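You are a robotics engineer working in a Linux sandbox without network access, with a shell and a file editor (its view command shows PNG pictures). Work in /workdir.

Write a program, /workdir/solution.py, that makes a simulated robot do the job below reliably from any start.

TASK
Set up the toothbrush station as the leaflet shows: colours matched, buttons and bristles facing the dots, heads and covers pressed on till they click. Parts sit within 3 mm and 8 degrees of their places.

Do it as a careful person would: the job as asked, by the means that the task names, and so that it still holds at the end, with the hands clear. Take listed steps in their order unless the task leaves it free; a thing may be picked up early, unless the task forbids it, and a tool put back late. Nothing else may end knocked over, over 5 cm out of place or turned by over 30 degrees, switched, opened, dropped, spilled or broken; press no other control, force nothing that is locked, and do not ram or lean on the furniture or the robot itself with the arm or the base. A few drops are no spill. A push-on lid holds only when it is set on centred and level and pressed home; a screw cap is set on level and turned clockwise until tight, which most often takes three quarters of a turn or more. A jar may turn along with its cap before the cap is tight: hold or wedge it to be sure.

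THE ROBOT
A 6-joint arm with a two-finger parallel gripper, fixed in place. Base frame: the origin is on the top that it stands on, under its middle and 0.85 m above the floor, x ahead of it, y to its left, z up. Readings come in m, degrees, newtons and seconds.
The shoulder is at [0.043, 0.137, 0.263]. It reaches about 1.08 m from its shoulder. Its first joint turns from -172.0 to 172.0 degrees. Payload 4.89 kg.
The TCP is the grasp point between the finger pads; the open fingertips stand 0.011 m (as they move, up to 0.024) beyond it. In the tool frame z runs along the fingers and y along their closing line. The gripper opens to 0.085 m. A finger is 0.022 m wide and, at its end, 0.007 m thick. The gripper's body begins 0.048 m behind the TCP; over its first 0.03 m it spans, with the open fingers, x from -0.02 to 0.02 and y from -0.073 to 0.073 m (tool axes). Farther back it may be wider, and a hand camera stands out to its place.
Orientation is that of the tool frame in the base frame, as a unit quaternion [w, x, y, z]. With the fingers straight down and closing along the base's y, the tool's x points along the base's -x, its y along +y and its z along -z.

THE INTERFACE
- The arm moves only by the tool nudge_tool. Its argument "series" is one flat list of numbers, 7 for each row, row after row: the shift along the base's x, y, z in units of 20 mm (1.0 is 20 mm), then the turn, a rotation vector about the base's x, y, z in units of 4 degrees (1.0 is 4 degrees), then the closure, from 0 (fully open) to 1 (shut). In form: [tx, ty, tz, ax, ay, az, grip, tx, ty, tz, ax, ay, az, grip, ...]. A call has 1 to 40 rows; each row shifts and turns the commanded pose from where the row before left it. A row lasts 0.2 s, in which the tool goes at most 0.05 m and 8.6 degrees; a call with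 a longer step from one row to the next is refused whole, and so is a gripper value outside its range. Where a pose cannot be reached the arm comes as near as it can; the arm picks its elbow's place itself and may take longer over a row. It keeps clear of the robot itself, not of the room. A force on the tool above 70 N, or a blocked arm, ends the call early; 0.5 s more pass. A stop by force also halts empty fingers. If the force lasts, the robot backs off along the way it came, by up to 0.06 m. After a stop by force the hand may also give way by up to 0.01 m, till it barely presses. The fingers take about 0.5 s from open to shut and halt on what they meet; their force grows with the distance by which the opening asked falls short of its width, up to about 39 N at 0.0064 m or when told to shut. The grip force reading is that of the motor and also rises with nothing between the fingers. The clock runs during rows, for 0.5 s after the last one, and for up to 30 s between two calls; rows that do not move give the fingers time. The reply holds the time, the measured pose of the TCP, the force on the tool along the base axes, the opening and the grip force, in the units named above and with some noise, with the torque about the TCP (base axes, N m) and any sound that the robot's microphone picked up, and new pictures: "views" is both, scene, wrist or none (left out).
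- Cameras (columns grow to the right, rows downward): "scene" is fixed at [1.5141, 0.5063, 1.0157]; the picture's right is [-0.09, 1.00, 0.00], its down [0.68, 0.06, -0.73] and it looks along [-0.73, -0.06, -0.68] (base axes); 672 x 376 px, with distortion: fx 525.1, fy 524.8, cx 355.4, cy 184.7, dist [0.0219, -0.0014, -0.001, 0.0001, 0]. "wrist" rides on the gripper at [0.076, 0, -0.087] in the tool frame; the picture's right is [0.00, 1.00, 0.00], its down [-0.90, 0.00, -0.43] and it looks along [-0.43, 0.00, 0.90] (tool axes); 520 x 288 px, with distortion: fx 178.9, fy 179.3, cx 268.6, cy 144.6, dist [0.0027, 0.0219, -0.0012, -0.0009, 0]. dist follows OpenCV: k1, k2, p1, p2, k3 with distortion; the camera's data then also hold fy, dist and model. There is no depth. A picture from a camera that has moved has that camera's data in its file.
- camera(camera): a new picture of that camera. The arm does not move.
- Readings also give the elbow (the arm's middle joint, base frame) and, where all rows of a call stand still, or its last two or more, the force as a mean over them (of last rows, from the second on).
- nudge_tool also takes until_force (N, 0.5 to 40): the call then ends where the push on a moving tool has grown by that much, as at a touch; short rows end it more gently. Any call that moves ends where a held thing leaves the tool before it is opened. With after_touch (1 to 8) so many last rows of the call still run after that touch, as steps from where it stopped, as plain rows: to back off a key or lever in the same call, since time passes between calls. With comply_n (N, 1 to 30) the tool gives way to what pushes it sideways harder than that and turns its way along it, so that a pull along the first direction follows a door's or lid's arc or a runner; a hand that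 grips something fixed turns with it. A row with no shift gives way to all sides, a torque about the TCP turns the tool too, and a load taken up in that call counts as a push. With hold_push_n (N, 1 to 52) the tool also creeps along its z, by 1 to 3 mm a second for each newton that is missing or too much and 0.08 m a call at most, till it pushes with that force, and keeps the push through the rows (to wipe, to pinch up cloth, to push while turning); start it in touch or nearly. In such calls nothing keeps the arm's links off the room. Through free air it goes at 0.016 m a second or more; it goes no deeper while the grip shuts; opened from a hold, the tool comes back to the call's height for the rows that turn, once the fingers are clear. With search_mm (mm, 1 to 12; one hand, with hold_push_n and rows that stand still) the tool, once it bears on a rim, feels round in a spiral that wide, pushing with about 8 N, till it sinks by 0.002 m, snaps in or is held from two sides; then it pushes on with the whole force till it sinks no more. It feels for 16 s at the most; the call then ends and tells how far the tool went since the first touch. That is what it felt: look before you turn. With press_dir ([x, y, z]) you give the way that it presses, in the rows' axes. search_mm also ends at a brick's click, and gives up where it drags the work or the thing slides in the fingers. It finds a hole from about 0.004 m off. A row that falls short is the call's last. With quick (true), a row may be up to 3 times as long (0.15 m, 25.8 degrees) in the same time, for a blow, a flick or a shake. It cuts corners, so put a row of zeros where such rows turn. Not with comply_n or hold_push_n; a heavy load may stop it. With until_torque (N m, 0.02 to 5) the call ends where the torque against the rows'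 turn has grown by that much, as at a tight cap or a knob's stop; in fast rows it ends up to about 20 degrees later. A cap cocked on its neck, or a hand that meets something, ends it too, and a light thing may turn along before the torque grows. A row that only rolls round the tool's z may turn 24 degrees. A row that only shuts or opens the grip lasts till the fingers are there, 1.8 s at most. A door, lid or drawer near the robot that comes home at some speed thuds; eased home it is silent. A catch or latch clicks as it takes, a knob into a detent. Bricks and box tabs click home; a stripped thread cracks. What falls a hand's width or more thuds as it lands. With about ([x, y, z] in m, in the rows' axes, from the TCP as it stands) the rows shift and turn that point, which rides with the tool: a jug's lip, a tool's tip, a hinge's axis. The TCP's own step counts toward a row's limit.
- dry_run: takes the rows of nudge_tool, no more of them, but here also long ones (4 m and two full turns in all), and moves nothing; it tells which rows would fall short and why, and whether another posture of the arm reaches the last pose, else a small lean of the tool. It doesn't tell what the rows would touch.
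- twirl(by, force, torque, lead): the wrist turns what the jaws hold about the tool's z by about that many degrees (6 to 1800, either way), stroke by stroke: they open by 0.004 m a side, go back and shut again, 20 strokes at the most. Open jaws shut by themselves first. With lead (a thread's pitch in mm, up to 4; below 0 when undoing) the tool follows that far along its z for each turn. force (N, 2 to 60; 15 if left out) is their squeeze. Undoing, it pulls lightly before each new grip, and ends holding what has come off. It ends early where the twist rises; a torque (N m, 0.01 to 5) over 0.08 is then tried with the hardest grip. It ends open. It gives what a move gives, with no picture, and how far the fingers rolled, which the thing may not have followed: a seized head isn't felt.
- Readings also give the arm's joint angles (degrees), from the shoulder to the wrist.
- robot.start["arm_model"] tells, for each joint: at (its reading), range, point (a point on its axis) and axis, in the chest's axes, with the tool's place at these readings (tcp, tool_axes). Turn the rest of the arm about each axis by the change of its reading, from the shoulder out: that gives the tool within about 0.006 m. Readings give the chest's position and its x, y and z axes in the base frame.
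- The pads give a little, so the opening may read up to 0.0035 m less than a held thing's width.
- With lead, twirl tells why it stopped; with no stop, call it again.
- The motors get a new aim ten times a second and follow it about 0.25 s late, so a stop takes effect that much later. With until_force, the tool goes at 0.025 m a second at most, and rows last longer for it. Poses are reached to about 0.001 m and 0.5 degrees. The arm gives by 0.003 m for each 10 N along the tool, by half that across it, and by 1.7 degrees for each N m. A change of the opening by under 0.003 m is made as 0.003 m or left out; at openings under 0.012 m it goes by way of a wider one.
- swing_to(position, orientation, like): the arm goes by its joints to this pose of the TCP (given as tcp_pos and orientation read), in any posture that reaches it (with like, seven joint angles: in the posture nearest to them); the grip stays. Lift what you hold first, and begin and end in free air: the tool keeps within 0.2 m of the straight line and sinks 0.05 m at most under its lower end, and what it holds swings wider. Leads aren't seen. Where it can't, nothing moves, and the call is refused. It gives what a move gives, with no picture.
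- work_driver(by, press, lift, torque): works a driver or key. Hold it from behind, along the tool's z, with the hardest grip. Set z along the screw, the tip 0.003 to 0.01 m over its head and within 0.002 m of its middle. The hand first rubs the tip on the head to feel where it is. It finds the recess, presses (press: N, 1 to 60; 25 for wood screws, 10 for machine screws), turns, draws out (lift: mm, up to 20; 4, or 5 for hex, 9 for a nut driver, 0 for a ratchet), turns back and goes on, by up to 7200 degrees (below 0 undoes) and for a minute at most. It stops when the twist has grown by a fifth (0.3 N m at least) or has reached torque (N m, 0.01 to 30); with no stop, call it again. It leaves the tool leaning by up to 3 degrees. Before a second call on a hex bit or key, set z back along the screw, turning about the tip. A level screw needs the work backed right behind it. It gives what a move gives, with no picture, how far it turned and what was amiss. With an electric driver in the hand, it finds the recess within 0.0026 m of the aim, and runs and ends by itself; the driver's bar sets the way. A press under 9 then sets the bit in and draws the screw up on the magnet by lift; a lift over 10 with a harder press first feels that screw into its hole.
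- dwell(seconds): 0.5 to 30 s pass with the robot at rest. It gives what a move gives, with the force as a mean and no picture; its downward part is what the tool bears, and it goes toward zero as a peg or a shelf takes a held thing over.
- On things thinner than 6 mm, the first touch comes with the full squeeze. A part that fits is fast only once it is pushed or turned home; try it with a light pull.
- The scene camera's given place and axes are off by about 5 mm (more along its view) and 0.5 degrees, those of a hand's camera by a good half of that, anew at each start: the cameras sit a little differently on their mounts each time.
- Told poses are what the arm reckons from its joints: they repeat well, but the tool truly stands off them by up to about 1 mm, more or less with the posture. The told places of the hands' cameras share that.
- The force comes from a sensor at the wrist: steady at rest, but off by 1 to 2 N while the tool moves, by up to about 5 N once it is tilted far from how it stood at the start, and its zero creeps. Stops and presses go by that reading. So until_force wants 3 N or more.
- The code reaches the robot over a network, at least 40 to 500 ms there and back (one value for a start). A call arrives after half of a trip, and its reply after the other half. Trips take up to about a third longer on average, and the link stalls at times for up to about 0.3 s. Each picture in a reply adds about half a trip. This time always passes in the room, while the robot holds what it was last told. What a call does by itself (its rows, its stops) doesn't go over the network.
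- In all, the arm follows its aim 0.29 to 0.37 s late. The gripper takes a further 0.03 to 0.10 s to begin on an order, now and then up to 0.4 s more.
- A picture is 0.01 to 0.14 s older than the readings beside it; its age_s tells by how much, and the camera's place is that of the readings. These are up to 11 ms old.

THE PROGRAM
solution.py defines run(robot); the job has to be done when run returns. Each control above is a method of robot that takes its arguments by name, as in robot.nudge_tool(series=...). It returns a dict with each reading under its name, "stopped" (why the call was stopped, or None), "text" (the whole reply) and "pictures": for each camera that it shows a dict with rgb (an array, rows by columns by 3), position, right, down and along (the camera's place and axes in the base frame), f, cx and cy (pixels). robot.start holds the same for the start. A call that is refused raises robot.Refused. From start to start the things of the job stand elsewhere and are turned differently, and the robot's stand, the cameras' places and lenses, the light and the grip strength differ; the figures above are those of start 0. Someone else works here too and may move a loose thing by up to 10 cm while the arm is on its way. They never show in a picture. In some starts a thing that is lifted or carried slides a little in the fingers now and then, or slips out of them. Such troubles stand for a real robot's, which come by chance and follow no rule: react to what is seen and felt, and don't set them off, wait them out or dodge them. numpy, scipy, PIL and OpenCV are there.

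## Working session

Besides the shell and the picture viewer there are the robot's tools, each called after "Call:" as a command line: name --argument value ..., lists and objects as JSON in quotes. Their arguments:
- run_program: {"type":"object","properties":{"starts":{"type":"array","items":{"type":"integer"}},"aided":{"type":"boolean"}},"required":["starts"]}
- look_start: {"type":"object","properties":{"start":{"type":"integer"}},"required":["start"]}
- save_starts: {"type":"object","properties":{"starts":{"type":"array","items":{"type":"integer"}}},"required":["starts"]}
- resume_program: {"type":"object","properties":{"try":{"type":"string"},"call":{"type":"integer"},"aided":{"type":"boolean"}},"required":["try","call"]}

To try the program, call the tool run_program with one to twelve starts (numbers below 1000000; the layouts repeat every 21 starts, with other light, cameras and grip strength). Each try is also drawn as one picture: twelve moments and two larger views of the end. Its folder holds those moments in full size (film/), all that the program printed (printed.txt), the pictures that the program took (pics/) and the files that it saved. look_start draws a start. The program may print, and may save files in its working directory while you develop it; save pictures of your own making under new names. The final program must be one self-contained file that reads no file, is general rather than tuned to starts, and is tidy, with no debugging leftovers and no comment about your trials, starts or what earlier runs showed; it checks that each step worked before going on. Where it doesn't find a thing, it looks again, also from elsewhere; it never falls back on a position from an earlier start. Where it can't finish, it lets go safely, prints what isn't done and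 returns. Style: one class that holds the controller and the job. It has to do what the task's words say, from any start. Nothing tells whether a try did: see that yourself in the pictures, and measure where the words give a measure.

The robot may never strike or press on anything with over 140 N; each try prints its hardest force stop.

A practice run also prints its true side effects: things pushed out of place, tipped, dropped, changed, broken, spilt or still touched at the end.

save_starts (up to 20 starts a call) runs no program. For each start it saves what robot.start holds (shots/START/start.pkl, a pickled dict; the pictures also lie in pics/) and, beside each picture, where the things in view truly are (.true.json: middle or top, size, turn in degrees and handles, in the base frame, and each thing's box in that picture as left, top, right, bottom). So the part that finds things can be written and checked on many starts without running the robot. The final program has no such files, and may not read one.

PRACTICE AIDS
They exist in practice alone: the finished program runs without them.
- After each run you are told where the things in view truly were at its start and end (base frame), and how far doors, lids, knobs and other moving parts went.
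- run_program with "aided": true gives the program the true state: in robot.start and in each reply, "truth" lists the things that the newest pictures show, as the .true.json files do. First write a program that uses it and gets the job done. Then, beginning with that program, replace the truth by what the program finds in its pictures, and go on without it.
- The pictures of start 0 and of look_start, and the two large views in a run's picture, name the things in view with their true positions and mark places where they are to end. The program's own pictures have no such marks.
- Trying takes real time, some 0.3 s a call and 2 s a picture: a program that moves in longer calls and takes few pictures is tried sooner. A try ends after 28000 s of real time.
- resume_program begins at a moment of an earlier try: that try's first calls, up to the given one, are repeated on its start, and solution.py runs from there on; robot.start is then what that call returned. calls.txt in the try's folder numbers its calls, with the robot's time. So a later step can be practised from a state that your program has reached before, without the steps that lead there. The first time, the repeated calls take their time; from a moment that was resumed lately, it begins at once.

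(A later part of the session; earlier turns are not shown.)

```bash
cd /workdir && cat src/40_hands.py
```

```text
    # ------------------------------------------------------------ planning a hold

    def grasps(self, name, T):
        """Ways to hold a part that stands or lies so: the tool's pose in the part's frame, and what goes with it."""
        kind, found = self.kind(name), []
        plays = PLAYS if self.tilt(T) > 30 or self.round else PLAYS[:1]

        def add(point, width, R, depth, cost, style):
            found.extend(SimpleNamespace(
                pose=self.pose(point + R[:, 2] * (depth - self.tip(width)), R), width=width, opening=width + play, depth=depth,
                cost=cost + 550 * (0.0095 - depth) + 400 * (PLAYS[0] - play), pitch=180 - self.tilt(R),
                style=(point[2], depth, play, *style)) for play in plays if T[2, :3] @ R[:, 2] < -0.25)

        if kind == "plate":
            for (left, right), side in product((("cup", "tube"), ("blue handle", "pink handle")), (90, -90)):
                (a, y, ra), (b, _, rb) = WELLS[left], WELLS[right]
                add(np.array([(a + ra + b - rb) / 2, y, 0.006]), b - rb - a - ra, self.hand(side), 0.0055,
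                    left != "cup", (left, side))
            return found
        lying, depths = 30 < self.tilt(T) < 150, (0.0095, 0.005, 0.001, -0.003)
        spare = [(height, width, (), ()) for height, width in SPARE_GRIPS[kind] if lying]
        for height, width, turns, pitches in GRIPS[kind] + spare:
            extra = 0 if turns else 3
            if lying:
                turns = self.bearing(T[2, :3]) + np.add.outer([0, 180], [0, 15, -15, 30, -30]).ravel()
            if self.tilt(T) > 30:
                pitches = (28, 36, 45, 55, 65, 90, 115, 125, 135, 144, 152)
            for turn, pitch, flip in product(turns, pitches, (False, True)):
                R = self.hand(turn, pitch, flip)
                cost = extra + 8 * abs(T[2, :3] @ R[:, 1]) + (pitch / 30 if pitch <= 20 else 2 + abs(pitch - 45) / 30)
                if kind == "head" and not lying:
                    cost += 8 * np.sin(np.radians(2 * turn)) ** 2  # bristles held on the slant bear on a knuckle
                for depth in depths[:3 if pitch == 90 else 4] if pitch > 20 else depths[:1] * (pitch > 0 or not flip):
                    add(np.array([0, 0, height]), round(np.linalg.norm(R[:, 1] * width), 3), R, depth, cost, (pitch, flip))
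        if lying and kind == "cover":
            for side, lean, flip, depth in product((90, -90), (0, 20, 35, 45, 55, 62), (False, True), depths):
                R = T[:3, :3].T @ self.hand(self.bearing(T[:3, 2]) + side, lean, flip)
                add(np.array([0, 0, 0.0235]), 0.047, R, depth, 6, (side, lean, flip))
        return found

    def rate(self, name, tools, grasps, skip=()):
        """What it costs to hold a part at tool poses, the open hand passing upward or back along the fingers."""
        steps, skip = (0.025, 0.06), (*skip, *(("plate", "dock") if name == "plate" else ()))
        q = self.solve(np.array([tools] + [self.moved(tools, d * UP) for d in steps]
                                + [tools @ self.pose([0, 0, -d]) for d in steps]))
        gaps = [(grasp.width, grasp.opening) for grasp in grasps]
        cost = np.full((2, len(grasps)), np.inf)
        for width, opening in set(gaps):
            these = (np.array(gaps) == (width, opening)).all(1) & (np.ptp(q[:3, :, 5], axis=0) < 60)
            if these.any():
                room = self.clearance(q[:, these].reshape(-1, 6), opening, skip).reshape(5, these.sum(), -1)
                shut = self.clearance(q[:2, these].reshape(-1, 6), width - 0.002, (name, *skip)).reshape(2, these.sum(), -1)
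                room = np.minimum([room[:3].min(0), room[[0, 3, 4]].min(0)], shut.min(0))
                least = room.min(2)
                tight = np.sqrt(np.exp(-np.maximum(room, 0) / 0.005).sum(2)) + 2500 * np.clip(0.001 - least, 0, None)
                cost[:, these] = np.where(least > -0.0025, 2 * tight + np.abs(q[0, these, 5]) / 200
                                          + np.clip(35 - q[0, these, 2], 0, None) / 20, np.inf)
        throat = np.array([(x, 0, z, 1) for x in (-0.008, 0.008) for z in np.arange(0.015, -0.05, -0.01)])
        between = (tools @ throat.T)[:, :3].transpose(0, 2, 1)
        room = self.distance(between, (name, "dock", "rack", "tray", *self.done))
        cost[:, (room < np.minimum(between[..., 2], 0.004)).any(1)] = np.inf
        for tool in self.tried:
            cost += 3 * np.clip(1 - np.linalg.norm((tools - tool)[:, :3] * [1, 1, 1, 25], axis=(1, 2)), 0, 1)
        return cost

    def way_out(self, name, tool):
        """The direction in which the open hand best leaves a part, and comes to it."""
        upward, backward = self.rate(name, tool[None], [self.grasp])[:, 0]
        return UP if upward < backward else -tool[:3, 2]

    def plan(self, name, T, ends, free_turn=True):
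        """Grasps with the part's end pose, best first. ends(grasp) lists the poses in which a grasp may leave it."""
        grasps = [grasp for grasp in self.grasps(name, T) if len(ends(grasp))]
        if not grasps:
            return []
        costs = self.rate(name, T @ np.array([g.pose for g in grasps]), grasps).min(0) + [g.cost for g in grasps]
        options, styles = [], set()
        for k in np.argsort(costs)[:np.isfinite(costs).sum()]:
            if not (free_turn and grasps[k].style in styles):
                styles.add(grasps[k].style)
                options += [(costs[k] + np.linalg.norm((end - T)[:3, :3]) / 5, grasps[k], end) for end in ends(grasps[k])]
        if not options:
            return []
        costs, grasps, ends = zip(*options)
        tools = np.array([end @ g.pose for g, end in zip(grasps, ends)])
        costs = costs + self.rate(name, tools, grasps, (name,)).min(0)
        return [(grasps[k], ends[k]) for k in np.argsort(costs)[:np.isfinite(costs).sum()]]

    def turned(self, T):
        """A pose with every turn about its own axis."""
        return T @ np.array([self.upright([0, 0, 0], turn) for turn in ANY_TURN])

    def plan_fitting(self, name, any_turn):
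        kind, seat = self.kind(name), self.seat(name)
        seats = self.turned(seat) if any_turn else [seat]
        return self.plan(name, self.poses[name], lambda grasp: seats if grasp.pitch < SEATS[kind][4] + 1 else [], any_turn)

    def plan_standing(self, name, T, spot):
        """Stand a part that is posed so on a spot."""
        stands, before = self.turned(self.pose(spot)), self.poses[name]
        self.poses[name] = T
        options = self.plan(name, T, lambda grasp: stands if grasp.pitch < 70 else [])
        self.poses[name] = before
        return options

    def plan_laying(self, name, spot):
        """Lay a part down with its top toward the arm, from where it is easily stood up."""
        T, kind = self.poses[name], self.kind(name)

        def ends(grasp):
            closing = T[:3, :3] @ grasp.pose[:3, 1]
            R = T[:3, :3] if self.tilt(T) < 150 else self.spin(closing, 90) @ T[:3, :3]
            if (R @ grasp.pose[:3, 2])[2] > 0:
                R = self.spin(closing, 180) @ R
            turns = self.bearing(-spot) - self.bearing(R[:, 2]) + np.arange(-30, 106, 15)
            return [self.pose(spot + BULK[kind][-1][2] * UP, self.spin(UP, turn) @ R)
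                    @ self.pose([0, 0, -BULK[kind][-1][1] / 2]) for turn in turns]

        return self.plan(name, T, ends)

    def free_spots(self, name):
        """Places on the worktop or a tray, in easy reach, with most room round them."""
        u, v = np.meshgrid(np.arange(-0.26, 0.3, 0.01), np.arange(-0.19, -0.035, 0.01))
        spots = self.apply(self.bench, np.c_[u.ravel(), v.ravel(), 0 * u.ravel()])
        spots[:, 2] = self.floor(spots)
        height = np.array([0.03, 0.06, 0.1])
        room = (self.distance(spots + height[:, None, None] * UP, (name,)) / np.sqrt(height[:, None] / 0.1)).min(0)
        around = np.concatenate([r * self.turned(np.eye(4))[::2, :3, 0] for r in (0.008, 0.015, 0.022, 0.029)])
        flat = (self.distance(spots + 0.004 * UP + around[:, None], (name,)) > 0.003).all(0)
        room = np.where(flat & (spots[:, 2] < 0.01), room - 0.05 * np.abs(np.hypot(*spots[:, :2].T) - 0.8), -1)
        chosen = []
        while len(chosen) < 4 and room.max() > 0:
            chosen.append(spots[room.argmax()])
            room[np.linalg.norm(spots - chosen[-1], axis=1) < 0.05] = -1
        return chosen

    def floor(self, points):
        """Height of the worktop, a tray or the station's deck under points."""
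        height = np.zeros(np.shape(points)[:-1])
        for name in ("rack", "tray", "dock", "plate"):
            if name in self.poses and (name != "plate" or name in self.done):
                T, (_, top, *half) = self.poses[name], BULK[name][0]
                height[(np.abs(self.apply(np.linalg.inv(T), points)[..., :2]) < half).all(-1)] = T[2, 3] + top
        return height

    def carrier(self, name):
        kind = SEATS[self.kind(name)][0]
        if kind == "dock":
            return kind
        return (COLOURS[COVERS.index(name)] if name in COVERS else name.split()[0]) + " " + kind

    def seat(self, name):
        """The pose in which a part belongs. A head's turn is midway between its handle's and the dock's."""
        x, y, _ = WELLS.get(name, (0, 0, 0))
        T, dock = self.poses[self.carrier(name)], self.poses["dock"]
        return T @ self.upright([x, y, SEATS[self.kind(name)][1]], self.wrap(self.heading(dock) - self.heading(T)) / 2)

    # ------------------------------------------------------------ taking and setting down

    def approach(self, name, grasp):
        """Bring the open hand near a part, ready for a grasp."""
        self.grasp, goal = grasp, self.poses[name] @ grasp.pose
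        grasp.out = self.way_out(name, goal)
        self.tried.append(goal)
        self.reshape(grasp.opening)
        if not self.travel(self.moved(goal, 0.06 * grasp.out), rest=4):
            raise Setback("no clear way to the " + name)

    def seize(self, name, T):
        """Go the last stretch to a part and shut the fingers on it."""
        grasp, goal = self.grasp, T @ self.grasp.pose
        self.settle(self.moved(goal, 0.035 * grasp.out), grasp.out)
        if self.glide(goal, 0.005, rest=2, until_force=6) and self.differs(self.tool, goal, (grasp.depth + 0.003) / 2, 2):
            raise Setback("the hand met something on its way to the " + name)
        self.grip(name)
        if not -(0.02 if name == "tube" else 0.007) < self.gap - grasp.width < 0.007 or self.gap < 0.003:
            raise Setback("the " + name + " is not in the hand")

    def take(self, name, grasp, views):
        """Pick a part up, after a last look at it from just above."""
        planned = self.poses[name]
        self.approach(name, grasp)
        last = [self.snap()]
        seen = not self.gone(name, last) and self.examine(name, views + last)
        T = self.carried(planned, self.poses[name], name)
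        if not seen or self.differs(planned, T, 0.005, 10):
            raise Setback("the " + name + " is no longer where it was")
        self.seize(name, T)
        self.held, self.in_hand = name, np.linalg.inv(self.tool) @ T
        self.in_hand[1, 3] = np.linalg.inv(grasp.pose)[1, 3]
        grasp.gap, grasp.source = self.gap, T
        self.sounds.clear()
        if self.shift(0.03 * UP, 0.005) or self.shift(0.025 * UP, 0.01, rest=4):
            raise Setback("the " + name + " did not come up")
        self.check_load()

    def grip(self, name):
        """Shut the fingers; on the soft tube only until they hold it."""
        if name != "tube":
            return self.set_gap(0)
        for gap in np.arange(self.gap - 0.0064, 0, -0.0032):
            self.set_gap(gap)
            if self.reading["finger_force"] > 11.5:
                break

    def holding(self):
        return self.gap > self.grasp.gap - 0.005 and self.reading["finger_force"] > 5

    def check_load(self):
        """See that the part is still in the hand and how it sits there now. Gives the picture."""
        name, view = self.held, self.snap()
        if not self.holding():
            raise Setback("the " + name + " slipped out")
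        leeway = (0.004, 0.004, 0.0003, 1, 2, 5) if name == "plate" else (0.001, 0.0003, 0.0005, 0.5, 1.5, 10 if name == "tube" else 2)
        fit = self.refine(name, self.tool @ self.in_hand, [view], leeway, self.tool[:3, :3], 0.008 if name == "plate" else 0.004)
        self.trace("load", name, fit, view)
        if name in ("plate", "tube") and fit.share > 0.35:
            self.in_hand = np.linalg.inv(self.tool) @ fit.pose
        return view

    def carried(self, before, after, name):
        """A newly measured pose, turned about its own axis like the earlier one if the part is round."""
        if self.kind(name) not in ROUND:
            return after
        return after @ self.pose(rotation=self.spin(UP, self.heading(np.linalg.inv(after) @ before)))

    def tool_for(self, T):
        """The tool pose that brings the held part to a pose."""
        return T @ np.linalg.inv(self.in_hand)

    def rise_over(self, T):
        """How far the held part stands above a pose."""
        return (self.tool @ self.in_hand)[2, 3] - T[2, 3]

    def hover(self, T, height):
        """Carry the held part to a height above a pose and check it there. Gives the picture."""
        if not self.travel(self.moved(self.tool_for(T), height * UP), rest=4):
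            raise Setback("no clear way for the " + self.held)
        return self.check_load()

    def lower(self, T, height):
        """Lower the held part from a height onto a pose until it touches; gives how far above the pose that was."""
        early = self.settle(self.moved(self.tool_for(T), height * UP), until_force=6)
        return self.rise_over(T) if early else self.touch(T)

    def touch(self, T):
        touched = self.glide(self.moved(self.tool_for(T), -0.012 * UP), 0.004, until_force=4)
        if not self.holding():
            raise Setback("the " + self.held + " slipped out")
        return self.rise_over(T) if touched else -np.inf

    def feel_in(self, T, lead, caught):
        """Lower the held part into a seat, trying beside it while it lands on the rim; True once it is caught."""
        rise = self.lower(T, lead + 0.004)
        for offset in FEELERS:
            self.trace("touch", self.held, rise)
            if not caught < rise < lead + 0.008:
                break
            self.shift(0.0035 * UP)
            self.glide(self.moved(self.tool_for(T), offset + (rise + 0.0035) * UP), rest=2)
            rise = self.touch(self.moved(T, offset))
        return -np.inf < rise < caught

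    def press(self, name):
        """Press the held part straight down until it clicks, then ease off; True if it did click."""
        for force in PRESSED[self.kind(name)]:
            self.follow([self.aim] * 10, hold_push_n=force, press_dir=[0, 0, -1])
            self.trace("push", name, force)
            if any("snap" in sound or "click" in sound for sound in self.sounds):
                self.clicked.add(name)
                break
        self.follow([self.aim] * 10, hold_push_n=2, press_dir=[0, 0, -1])
        self.trace("push", name, 2)
        return name in self.clicked

    def insert(self, name, turn):
        """Bring the held part onto its seat, turned so on it, press it on if it is one that clicks, and let go."""
        kind = self.kind(name)
        carrier, _, lead, caught, _ = SEATS[kind]
        for attempt in range(3):
            if attempt or name == "plate":
                self.recheck(name)
            view = self.hover(self.seat(name) @ turn, lead + 0.02)
            if name != "plate" and self.gone("plate", [view]):
                continue
            if name != "plate" and carrier == "dock":
                self.examine("plate", [view])
            end = self.seat(name) @ turn
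            if self.feel_in(end, lead, caught) and (kind not in PRESSED or self.press(name)):
                return self.release(end)
            self.draw((lead + 0.02 - self.rise_over(end)) * UP)
        self.tried.append(self.tool_for(self.seat(name) @ turn))
        self.faith[name] = -0.1
        raise Setback("the " + name + " does not go into its place")

    def twist(self, name, degrees):
        """Turn the tube, or a finished brush by its cover, in its well."""
        if name in COVERS:
            self.poses[name] = self.seat(name)
        T = self.poses[name]
        end = T @ self.upright([0, 0, 0], degrees)
        for grasp, _ in self.plan(name, T, lambda grasp: [end] if grasp.pitch <= SEATS[self.kind(name)][4] else [], False):
            self.approach(name, grasp)
            self.seize(name, T)
            self.follow(self.segment(self.aim, end @ grasp.pose, 0.005, 2) + [end @ grasp.pose] * 2)
            return self.let_go(name)
        raise Setback("the hand can't get at the " + name)

    def set_down(self, T):
        self.hover(T, 0.04)
        self.lower(T, 0.015)
        self.release(T)

    def park(self):
        """Set the held part down at a free spot, or else where it came from."""
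        name, ends = self.held, [self.grasp.source]
        if name != "plate" and self.grasp.pitch < 70:
            ends = [end for spot in self.free_spots(name) for end in self.turned(self.pose(spot))] + ends
        costs = self.rate(name, self.tool_for(np.array(ends)), [self.grasp] * len(ends)).min(0)
        costs[-1] = min(costs[-1] + 10, 1e6)
        self.set_down(ends[np.argmin(costs)])

    def release(self, T):
        """Let go of the held part over a pose."""
        name, self.held = self.held, None
        here = self.tool @ self.in_hand
        self.poses[name] = self.moved(T, (here[:3, 3] - T[:3, 3]) * [1, 1, 0])
        self.let_go(name)

    def let_go(self, name):
        """Open the fingers a little and draw them back."""
        self.set_gap(self.grasp.opening)
        out = self.way_out(name, self.tool)
        self.draw(0.02 * out)
        self.shift(0.04 * out, 0.012)

    def trace(self, *what):
        pass
```

```bash
cd /workdir && cat src/50_see.py src/35_find.py
```

```text
    # ------------------------------------------------------------------ measuring

    def survey(self):
        """Find the leaflet, which tells how the bench runs, and then all the things of the job."""
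        scene = self.robot.start["pictures"]["scene"]
        eye, along = np.array(scene["position"]), np.array(scene["along"])
        centre = eye - along * eye[2] / along[2]
        self.bench, self.mount = self.upright(centre, self.bearing(centre)) @ self.pose([0, 0.11, 0]), np.eye(4)
        self.poses.clear()
        self.fixtures.update(leaflet=[], clutter=[self.block(-0.35, -0.3, 0.6, 0.4, 0.3)])
        self.shift(max(0.36 - self.tool[2, 3], 0) * UP)
        views = self.find_leaflet()
        self.fixtures["leaflet"] = [(self.bench @ LEAFLET @ self.pose([0, 0.152, -0.006]), np.array([0.213, 0.156, 0.008]), False)]
        clutter = [self.block(*extent) for extent in CLUTTER]
        self.fixtures["clutter"] = clutter + [self.block(*BENCH, 0.15)]
        self.find_all(views + self.overview())
        self.fixtures["clutter"] = clutter
        self.calibrate()
        return True

    def block(self, left, front, right, back, top):
        """A solid that stands on the bench."""
        middle = [(left + right) / 2, (front + back) / 2, top / 2]
        return self.bench @ self.pose(middle), np.array([right - left, back - front, top]) / 2, False

    def find_leaflet(self):
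        """Take the bench's frame from the leaflet, as seen from two places at least. Gives the pictures."""
        views = []
        for u, lean in ((-0.15, 5), (0.07, 5), (-0.04, -8), (0.18, 12), (-0.26, 12)):
            place = self.apply(self.bench, [u, -0.15 + 0.02 * (self.round % 3), 0.45])
            views += self.visit(self.pose(place, self.hand(self.heading(self.bench) + 90, lean)))
            if len(views) > 1:
                self.balance(views)
                leaflet = self.detect("leaflet", views, (-0.3, -0.2, 0.3, 0.2))
                if leaflet:
                    self.bench = leaflet.pose
                    return views
        raise Setback("the leaflet is not to be seen")

    def visit(self, tool):
        """The picture from a tool pose, in a list that is empty if the hand can't go there."""
        free = self.clearance(self.solve(tool[None]), self.gap, load=self.load()).min() > 0.014
        return [self.snap()] if free and self.travel(tool, rest=4) else []

    def overview(self, seen=()):
        """Pictures along the whole bench: from the front, or else from other sides than those seen."""
        front = self.unit(UP - 0.5 * self.bench[:3, 1])
        places = sorted((self.apply(self.bench, [u, -0.08, 0]) for u in (-0.27, -0.04, 0.19, 0.38)),
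                        key=lambda place: np.linalg.norm(place - self.tool[:3, 3]))
        return [view for place in places
                for view in self.look(place, 1, (-0.06, 0, 0.25), seen=seen, leans=(0, 15, 30),
                                      prefer=lambda rays: -3 * rays @ (UP if seen else front))]

    def around(self, point, reach):
        """The part of the bench round a point."""
        middle = np.clip(self.apply(np.linalg.inv(self.bench), point)[:2], BENCH[:2], BENCH[2:])
        return np.r_[np.maximum(middle - reach, BENCH[:2]), np.minimum(middle + reach, BENCH[2:])]

    def find_all(self, views):
        """Find every thing in the pictures of the bench, looking again for what they don't show."""
        def find(name, *areas):
            for again in (False, True):
                if again:
                    views.extend(self.overview(seen=views))
                for area in (*areas, BENCH):
                    fit = self.detect(name, views, area)
                    if fit:
                        self.poses[name] = fit.pose
                        return fit.pose
            raise Setback("the " + name + " is not to be seen")

        find("dock")
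        plate = find("plate")
        self.fit_camera(views)
        handles = [find(colour + " handle")[:3, 3] for colour in COLOURS]
        rack = np.median(handles, axis=0) - 0.058 * self.bench[:3, 1]
        for name, middle in (("rack", rack), ("tray", self.apply(plate, [0.042, 0.036, 0]))):
            fit = self.detect(name, views, self.around(middle, 0.04))
            if fit:
                self.poses[name] = fit.pose
        for name in ORDER:
            if name not in self.poses:
                find(name, *[self.around(rack, 0.1)] * (self.kind(name) in ("ring", "head")))

    def fit_camera(self, views):
        """Fit the dock, the plate and the seat of the hand's camera together; gives the lesser share found."""
        for reach in (0.009, 0.003):
            fits = self.fit({name: (self.poses[name], np.eye(3), (0.02, 0.02, 0.0001, 0.1, 0.1, 10))
                             for name in ("dock", "plate")}, views, reach, True)
            self.poses.update({name: fit.pose for name, fit in fits.items()})
            for view in views:
                view.maps.pop("free hand", None)
        return min(fit.share for fit in fits.values())

    def calibrate(self):
        """Find how the hand's camera really sits, from close pictures of the dock and the plate."""
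        stations = [("plate", 0.1, 0), ("dock", 0.22, 90)] + [("dock", 0.11, azimuth) for azimuth in (90, 0, -90, 180)]
        for _ in range(3):
            views = []
            for name, height, azimuth in stations:
                for change in (0, 25, -25, 50, -50):
                    rotation = self.hand(self.heading(self.bench) + azimuth + change)
                    view = self.visit(self.pose(self.poses[name][:3, 3] + height * UP, rotation))
                    if view:
                        views += view
                        break
            mount = self.mount
            if self.fit_camera(views) > 0.75:
                self.calibrated = True
                return
            self.mount = mount
            for name in ("dock", "plate"):
                self.locate(name)
        raise Setback("the hand's camera can't be checked against the dock and the plate")

    def inspect(self, name, count=2, seen=()):
        """Close pictures of a thing, from the sides that tell most about it."""
        T, kind = self.poses[name], self.kind(name)
        spot = (0.02, 0, 0.06) if kind in ("ring", "head", "cover") else (0.01, 0, 0.09)
        if self.held == "plate":
            spot = (0.03, 0.17, 0.13)
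        prefer = None
        if 30 < self.tilt(T) < 150:
            prefer = lambda rays: 4 * np.abs(rays @ T[:3, 2])
        elif kind in ("handle", "head", "tube"):
            prefer = lambda rays: 4 * np.maximum(rays @ T[:3, 1], -0.6)
        views = self.look(self.middle(name, T), count, spot, (name,), seen, prefer=prefer)
        if kind in ("head", "tube") and self.tilt(T) < 30:
            top = self.apply(T, [0, 0, BULK[kind][-1][1]])
            views += self.look(top, 1, self.eye[:3, 3] + [-0.008, 0, 0.065], (name,), leans=(0, 15), prefer=lambda rays: -20 * rays[:, 2])
        return views

    def gone(self, name, views):
        """Whether pictures have a good view of a thing's place and do not show it there."""
        fit = self.settle_on(name, self.poses[name], views)
        return fit.count > 40 * len(views) and fit.share < 0.6 * self.enough(name)

    def examine(self, name, views):
        """Measure a thing near where it is believed to be; False if the pictures don't show it there."""
        if name in self.done and self.kind(name) == "handle":
            fit = self.refine(name, self.poses[name], views, (0.002, 0.002, 0.0001, 0.5, 0.5, 0.3), reach=0.004)
        else:
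            fit = (self.settle_on if name in self.done else self.measure)(name, self.poses[name], views)
        if fit.share < self.enough(name):
            return False
        self.update(name, fit.pose)
        return True

    def recheck(self, name):
        """Measure again the thing that a part is set on or through; search for the station if it has moved."""
        carrier = self.carrier(name)
        if carrier == "dock" or not self.examine(carrier, self.inspect(carrier)):
            self.locate("dock" if name == "plate" else "plate")

    def update(self, name, T):
        """Note a thing's new pose. The fitted plate stands for the dock, and what is set on it goes along."""
        if name == "plate" and name in self.done:
            change = T @ np.linalg.inv(self.poses[name])
            if np.abs(self.apply(change - np.eye(4), self.apply(T, np.array(PINS)))).max() > 0.0015:
                self.poses.update({part: change @ self.poses[part] for part in self.done})
            self.poses["dock"] = T @ self.pose([0, 0, -SEATS["plate"][1]])
        self.poses[name] = T

    def locate(self, name):
        """Measure a thing from close by, and search for it if it is not where it was. Gives the pictures."""
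        for searched in range(4):
            if self.lost:
                self.search()
            views = self.inspect(name)
            fit = self.orient(name, self.poses[name], views)
            if fit.share > self.enough(name) and fit.margin < 0.06:
                views += self.inspect(name, seen=views)
                fit = self.orient(name, fit.pose, views)
            if fit.share > self.enough(name):
                self.update(name, fit.pose)
                self.faith[name] = min(fit.margin, 0.1)
                return views
            self.lost.add(name)
            if searched:
                self.decoys.append((name, self.middle(name, self.poses[name])))
        raise Setback("the " + name + " is not to be found")

    def loose(self):
        """The things that may get moved about; the fitted plate stands for the whole station."""
        station = "plate" if "plate" in self.done else "dock"
        return [station] + [name for name in self.poses if name not in ("dock", self.held, *self.done)]

    def check_neighbours(self, name, views):
        """Search for the things round a part if its pictures don't show them all in their places."""
        self.lost.update(other for other in self.loose() if other not in (name, "rack", "tray")
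                         and np.linalg.norm(self.poses[other][:2, 3] - self.poses[name][:2, 3]) < 0.16 and self.gone(other, views))
        if self.lost:
            self.search()

    def search(self):
        """Look over the whole bench, note where everything is now, and find what is lost."""
        self.retreat([self.gap], 0.22)
        seen = []
        for _ in range(3):
            seen += self.overview(seen)
            for name in self.loose():
                if name not in self.lost and not self.examine(name, seen) and self.gone(name, seen):
                    self.lost.add(name)
            for name in filter(self.lost.__contains__, self.loose()):
                fit = self.detect(name, seen, self.around(self.poses[name][:3, 3], 0.14)) or self.detect(name, seen, BENCH)
                if fit:
                    self.update(name, fit.pose)
                    self.faith.pop(name, None)
                if fit or name in ("rack", "tray"):
                    self.lost.remove(name)
            if not self.lost:
                return
        self.decoys.clear()
        raise Setback("the " + " and the ".join(self.lost) + " can't be found")

    # ------------------------------------------------------------------ searching

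    def probes(self, name):
        """Groups of points in and round a thing, with the paint that they show (weight over 0) or do not show."""
        kind, colour = self.kind(name), name.split()[0]
        axis = lambda *heights: [(0, 0, z) for z in heights]
        circle = lambda r, *heights, n=8: [(r * np.cos(a), r * np.sin(a), z) for z in heights
                                           for a in np.linspace(0, 2 * np.pi, n, endpoint=False)]
        frame = lambda x, y, z: [(x * i, y * j, z) for i in np.linspace(-1, 1, 7) for j in np.linspace(-1, 1, 5)
                                 if max(abs(i), abs(j)) == 1]
        if kind == "dock":
            return [(frame(0.092, 0.055, 0.034) + frame(0.05, 0.02, 0.034), "dark", 1), (frame(0.125, 0.087, 0.016), "dark", -1)]
        if kind == "plate":
            return [(frame(0.095, 0.057, 0.006), "wood", 1), (frame(0.11, 0.073, 0.006), "wood", -0.6),
                    ([(x, y, 0.006) for x, y, _ in WELLS.values()], "wood", -0.4)]
        if kind == "leaflet":
            panel = lambda x, y: self.apply(LEAFLET, np.array(frame(x, y, 0)) + [*LEAFLET_PANEL, 0])
            return [(panel(0.05, 0.029), "wood", 1), (panel(0.066, 0.045), "wood", -1)]
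        if kind in ("rack", "tray"):
            x, y = BULK[kind][0][2:]
            return [(frame(x - 0.008, y - 0.008, 0.008), "shade", -3), (frame(x + 0.012, y + 0.012, 0.008), "shade", 3)]
        if kind == "cup":
            return [(circle(0.027, 0.0858, n=16), "shade", 6), (circle(0.0215, 0.0858, n=16), "shade", -4.5),
                    (circle(0.0325, 0.0858, n=16), "shade", -1.5)]
        if kind == "tube":
            return [(circle(0.007, 0.022), "red", 1), (circle(0.024, 0.022), "red", -0.6), ([(0, -0.011, 0.065)], "red", 0.2),
                    (axis(0.1, 0.115), "pale", 0.2)]
        if kind == "handle":
            return [(axis(0.035, 0.045, 0.095, 0.105) + circle(0.009, 0.07, 0.1), colour, 1), (circle(0.025, 0.07, 0.1), colour, -0.8)]
        if kind == "ring":
            return [(circle(0.008, 0.008), colour, 1), (axis(0.008), colour, -0.3), (circle(0.016, 0.008), colour, -0.8)]
        if kind == "head":
            return [(axis(0.01), colour, 0.5), ([(0, -0.0045, 0.058)], colour, 0.7), (axis(0.035), "pale", 0.2),
                    (circle(0.014, 0.058), colour, -0.7), (circle(0.014, 0.01), colour, -0.5)]
        return [(circle(0.007, 0.008, 0.0235, 0.039, n=4), "cover", 1), (circle(0.021, 0.012, 0.035), "cover", -0.5),
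                (axis(-0.01, 0.057), "cover", -0.2)]

    def attitudes(self, name, rests):
        """The ways in which a thing may stand or lie on surfaces of these heights, in the bench's axes."""
        kind = self.kind(name)
        if kind in ("rack", "tray", "leaflet"):
            return [self.upright([0, 0, 0], turn) for turn in range(-24, 25, 4)]
        if kind in ("dock", "plate"):
            heights = [0] if kind == "dock" else PLATE_RESTS
            return [self.upright([0, 0, z], turn) for z in heights for turn in range(0, 360, 6)]
        turns = range(0, 360, 45) if kind in ("head", "tube") else [0]
        standing = [self.upright([0, 0, z], turn) for z in rests for turn in turns]
        lying = [self.lying(name, [0, 0, z], self.spin(UP, turn) @ self.spin([0, 1, 0], 90))
                 for z in rests for turn in range(0, 360, 15)]
        return standing + lying

    def lying(self, name, spot, rotation):
        """The pose of a part that lies with its middle over a spot."""
        return self.pose(spot + BULK[self.kind(name)][0][2] * UP, rotation) @ self.pose(-self.middle(name, np.eye(4)))

    def scan(self, name, views, area, rests, count):
        """The likeliest poses of a thing within an area of the bench (left, front, right, back), by its paints."""
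        step = 0.005 if self.kind(name) in ("dock", "plate", "leaflet", "rack", "tray") else 0.0025
        attitudes, probes = self.attitudes(name, rests), self.probes(name)
        cells = [[np.round(self.apply(T, points) / [step, step, 0.004]).astype(int) for points, _, _ in probes] for T in attitudes]
        pad = max(np.abs(group[:, :2]).max() for groups in cells for group in groups)
        u, v = np.meshgrid(*(low + step * np.arange(-pad, int((high - low) / step) + pad)
                             for low, high in zip(area[:2], area[2:])))
        sights, slices = {}, {}

        def level(paint, k):
            if k not in sights:
                points = self.apply(self.bench, np.dstack([u, v, np.full(u.shape, 0.004 * k)])).astype(np.float32)
                pixels = [self.project(view, points) for view in views]
                sights[k] = [(p, self.sample(self.layer(view, "free hand") * self.layer(view, "free load"), p)
                              / ((points - view.told[:3, 3]) ** 2).sum(2)) for view, p in zip(views, pixels)]
            if (paint, k) not in slices:
                total = sum(w * self.sample(self.layer(view, "match " + paint), p) for view, (p, w) in zip(views, sights[k]))
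                weight = sum(w for _, w in sights[k])
                slices[paint, k] = np.float32(np.where(weight > 0.1, total / (weight + 1e-6), 0.7 * (paint == "shade")))
            return slices[paint, k]

        rows, columns = u.shape[0] - 2 * pad, u.shape[1] - 2 * pad
        scores = np.zeros((len(attitudes), rows, columns), np.float32)
        for score, groups in zip(scores, cells):
            for group, (_, paint, weight) in zip(groups, probes):
                for i, j, k in group:
                    score += weight / len(group) * level(paint, k)[pad + j:pad + j + rows, pad + i:pad + i + columns]
        found = []
        standing = np.array([self.tilt(T) < 30 for T in attitudes])
        for group in (np.flatnonzero(standing), np.flatnonzero(~standing)):
            best = scores[group].max(0, initial=0)
            j, i = np.nonzero((best == ndimage.maximum_filter(best, 9)) & (best > 0.12))
            for k in np.argsort(-best[j, i])[:20]:
                T = attitudes[group[scores[group, j[k], i[k]].argmax()]]
                found.append((best[j[k], i[k]], self.bench @ self.moved(T, [area[0] + i[k] * step, area[1] + j[k] * step, 0])))
        found.sort(key=lambda pair: -pair[0])
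        return [(score, T) for score, T in found if self.vacant(name, T)][:count]

    def vacant(self, name, T):
        """Whether a part could be at a pose without floating or being inside something else."""
        if any(decoy == name and np.linalg.norm(self.middle(name, T) - place) < 0.02 for decoy, place in self.decoys):
            return False
        if self.kind(name) not in GRIPS:
            return True
        room = self.distance(self.middle(name, T), (name, "rack", "tray", "clutter"))
        return room > 0.5 * min(BULK[self.kind(name)][0][1:3]) - 0.001 and self.above_floor(name, T) < 0.025

    def above_floor(self, name, T):
        """How far a standing or lying part is above what is under its middle."""
        middle = self.middle(name, T)
        half = BULK[self.kind(name)][0][2] if 30 < self.tilt(T) < 150 else self.middle(name, np.eye(4))[2]
        return middle[2] - half - self.floor(middle)

    def settle_on(self, name, T, views, slack=1.0, askew=False):
        """Fit a thing's outline near a pose in which it stands, lies or leans; slack is how doubtful that pose is."""
        if askew:
            fit = self.refine(name, T, views, (0.006, 0.006, 0.006, 7, 7, 10), reach=0.008 * slack)
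        elif self.kind(name) not in GRIPS:
            fit = self.refine(name, T, views, (0.01, 0.01, 0.0001, 0.05, 0.05, 5), self.bench[:3, :3], 0.005 * slack)
        else:
            rise = self.above_floor(name, T)
            grounded = abs(rise) < 0.007 and "tray" in self.poses
            sway = 3 if self.kind(name) == "head" and not grounded else 0.5
            leeway = (0.005, 0.005, 0.0001 if grounded else 0.002, sway, sway, 12)
            fit = self.refine(name, self.moved(T, -rise * UP * grounded), views,
                              (0.005, 0.005, 0.0015, 12, 2, 10) if 30 < self.tilt(T) < 150 else leeway,
                              self.spin(UP, self.bearing(T[:3, 2])), 0.004 * slack)
        if self.kind(name) == "cover":
            fit.share *= min(1, self.tint(name, fit.pose, views) / 0.35)
        return fit

    def measure(self, name, T, views):
        """Fit a thing as it stands or lies, or as leaning if the pictures clearly say so."""
        fit = self.settle_on(name, T, views)
        if self.calibrated and name in ORDER and fit.share < 0.85:
            leaning = self.settle_on(name, fit.pose, views, askew=True)
            if leaning.share > max(fit.share + 0.1, self.enough(name) + 0.05) and self.differs(fit.pose, leaning.pose, 0.004, 6):
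                return leaning
        return fit

    def differs(self, a, b, distance, degrees):
        turn = Rotation.from_matrix(a[:3, :3].T @ b[:3, :3]).magnitude()
        return np.linalg.norm(a[:3, 3] - b[:3, 3]) > distance or np.degrees(turn) > degrees

    def tint(self, name, T, views):
        """How strongly the pictures show a cover's tint where a pose puts it."""
        points = self.apply(T, self.probes(name)[0][0])
        tint, free = (np.array([self.sample(self.layer(view, key), self.project(view, points)) for view in views])
                      for key in ("match cover", "free hand"))
        return (tint * free).sum() / (free.sum() + 1e-6)

    def dome_odds(self, T, views):
        """Odds that a cover's dome is at the end that its pose says: its wall ends in a seam 7 mm short of there."""
        steps = 0
        for view in views:
            eye = self.apply(np.linalg.inv(T), view.told[:3, 3])
            z, angle = np.meshgrid(np.arange(-6, 101) / 2000, np.arctan2(eye[1], eye[0]) + np.linspace(-1, 1, 25))
            wall = self.apply(T, np.dstack([0.0128 * np.cos(angle), 0.0128 * np.sin(angle), z]))
            pixels = self.project(view, wall)
            seen = self.sample(self.layer(view, "free hand"), pixels).min(1) > 0.99
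            if seen.sum() > 8:
                steps = steps + np.median(np.gradient(self.sample(np.float32(view.rgb), pixels[seen]), axis=1), axis=0)
        steps = np.linalg.norm(steps + np.zeros((107, 3)), axis=1) + 0.1
        said, other = (np.minimum(edge[:13], edge[80:93]).max() for edge in (steps, steps[::-1]))
        return said / other

    def orient(self, name, T, views):
        """The best fit among the turns and ends-over of a thing that look much alike, with its margin over the rest."""
        kind = self.kind(name)
        turns = {"dock": 2, "plate": 2, "handle": 10, "head": 6, "tube": 8}.get(kind, 1)
        poses = [T @ self.upright([0, 0, 0], 360 * k / turns) for k in range(turns)]
        if kind in ("cover", "cup") or kind in ("handle", "head", "tube") and self.tilt(T) > 30:
            over = self.pose(2 * self.middle(name, np.eye(4)), self.spin([1, 0, 0], 180))
            poses += [pose @ over for pose in poses]
        if kind == "plate" and name not in self.done:
            poses += [self.upright([*pose[:2, 3], z], self.heading(pose)) for pose in poses for z in PLATE_RESTS]
        fits = [self.settle_on(name, pose, views) for pose in poses]
        most = max(fit.count for fit in fits) + 1
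        for fit in fits:
            fit.merit = (fit.share - 0.35) * fit.count / most
            if kind == "cover":
                fit.merit += np.log(self.dome_odds(fit.pose, views)) / 16
                fit.merit += self.faith.get(name, 0) * (fit.pose[:3, 2] @ self.poses.get(name, T)[:3, 2] > 0)
        best = max(fits, key=lambda fit: fit.merit)
        others = [fit.merit for fit in fits if np.trace(fit.pose[:3, :3].T @ best.pose[:3, :3]) < 2.7]
        fit = self.measure(name, best.pose, views)
        fit.margin = best.merit - max(others, default=-1)
        return fit

    def enough(self, name):
        """The least share of a thing's outline that has to be found to believe in it."""
        if name == "leaflet":
            return 0.7
        return 0.6 if name in ("dock", "plate") and self.calibrated else 0.45

    def detect(self, name, views, area):
        """Find a thing in pictures; None if nothing in the area looks enough like it."""
        fits = []
        for score, T in self.scan(name, views, area, (0.004, 0.04) if self.done else (0.004,), 5):
            fit = self.settle_on(name, T, views, 1.8)
            fits.append((min(score, 0.8) + fit.share + 0.1 * (self.tilt(T) < 30), fit.pose))
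        fits = [self.orient(name, T, views) for _, T in sorted(fits, key=lambda pair: -pair[0])[:2]]
        fits = [fit for fit in fits if fit.share > self.enough(name) and self.vacant(name, fit.pose)]
        return max(fits, key=lambda fit: fit.share + 0.1 * (self.tilt(fit.pose) < 30), default=None)
```

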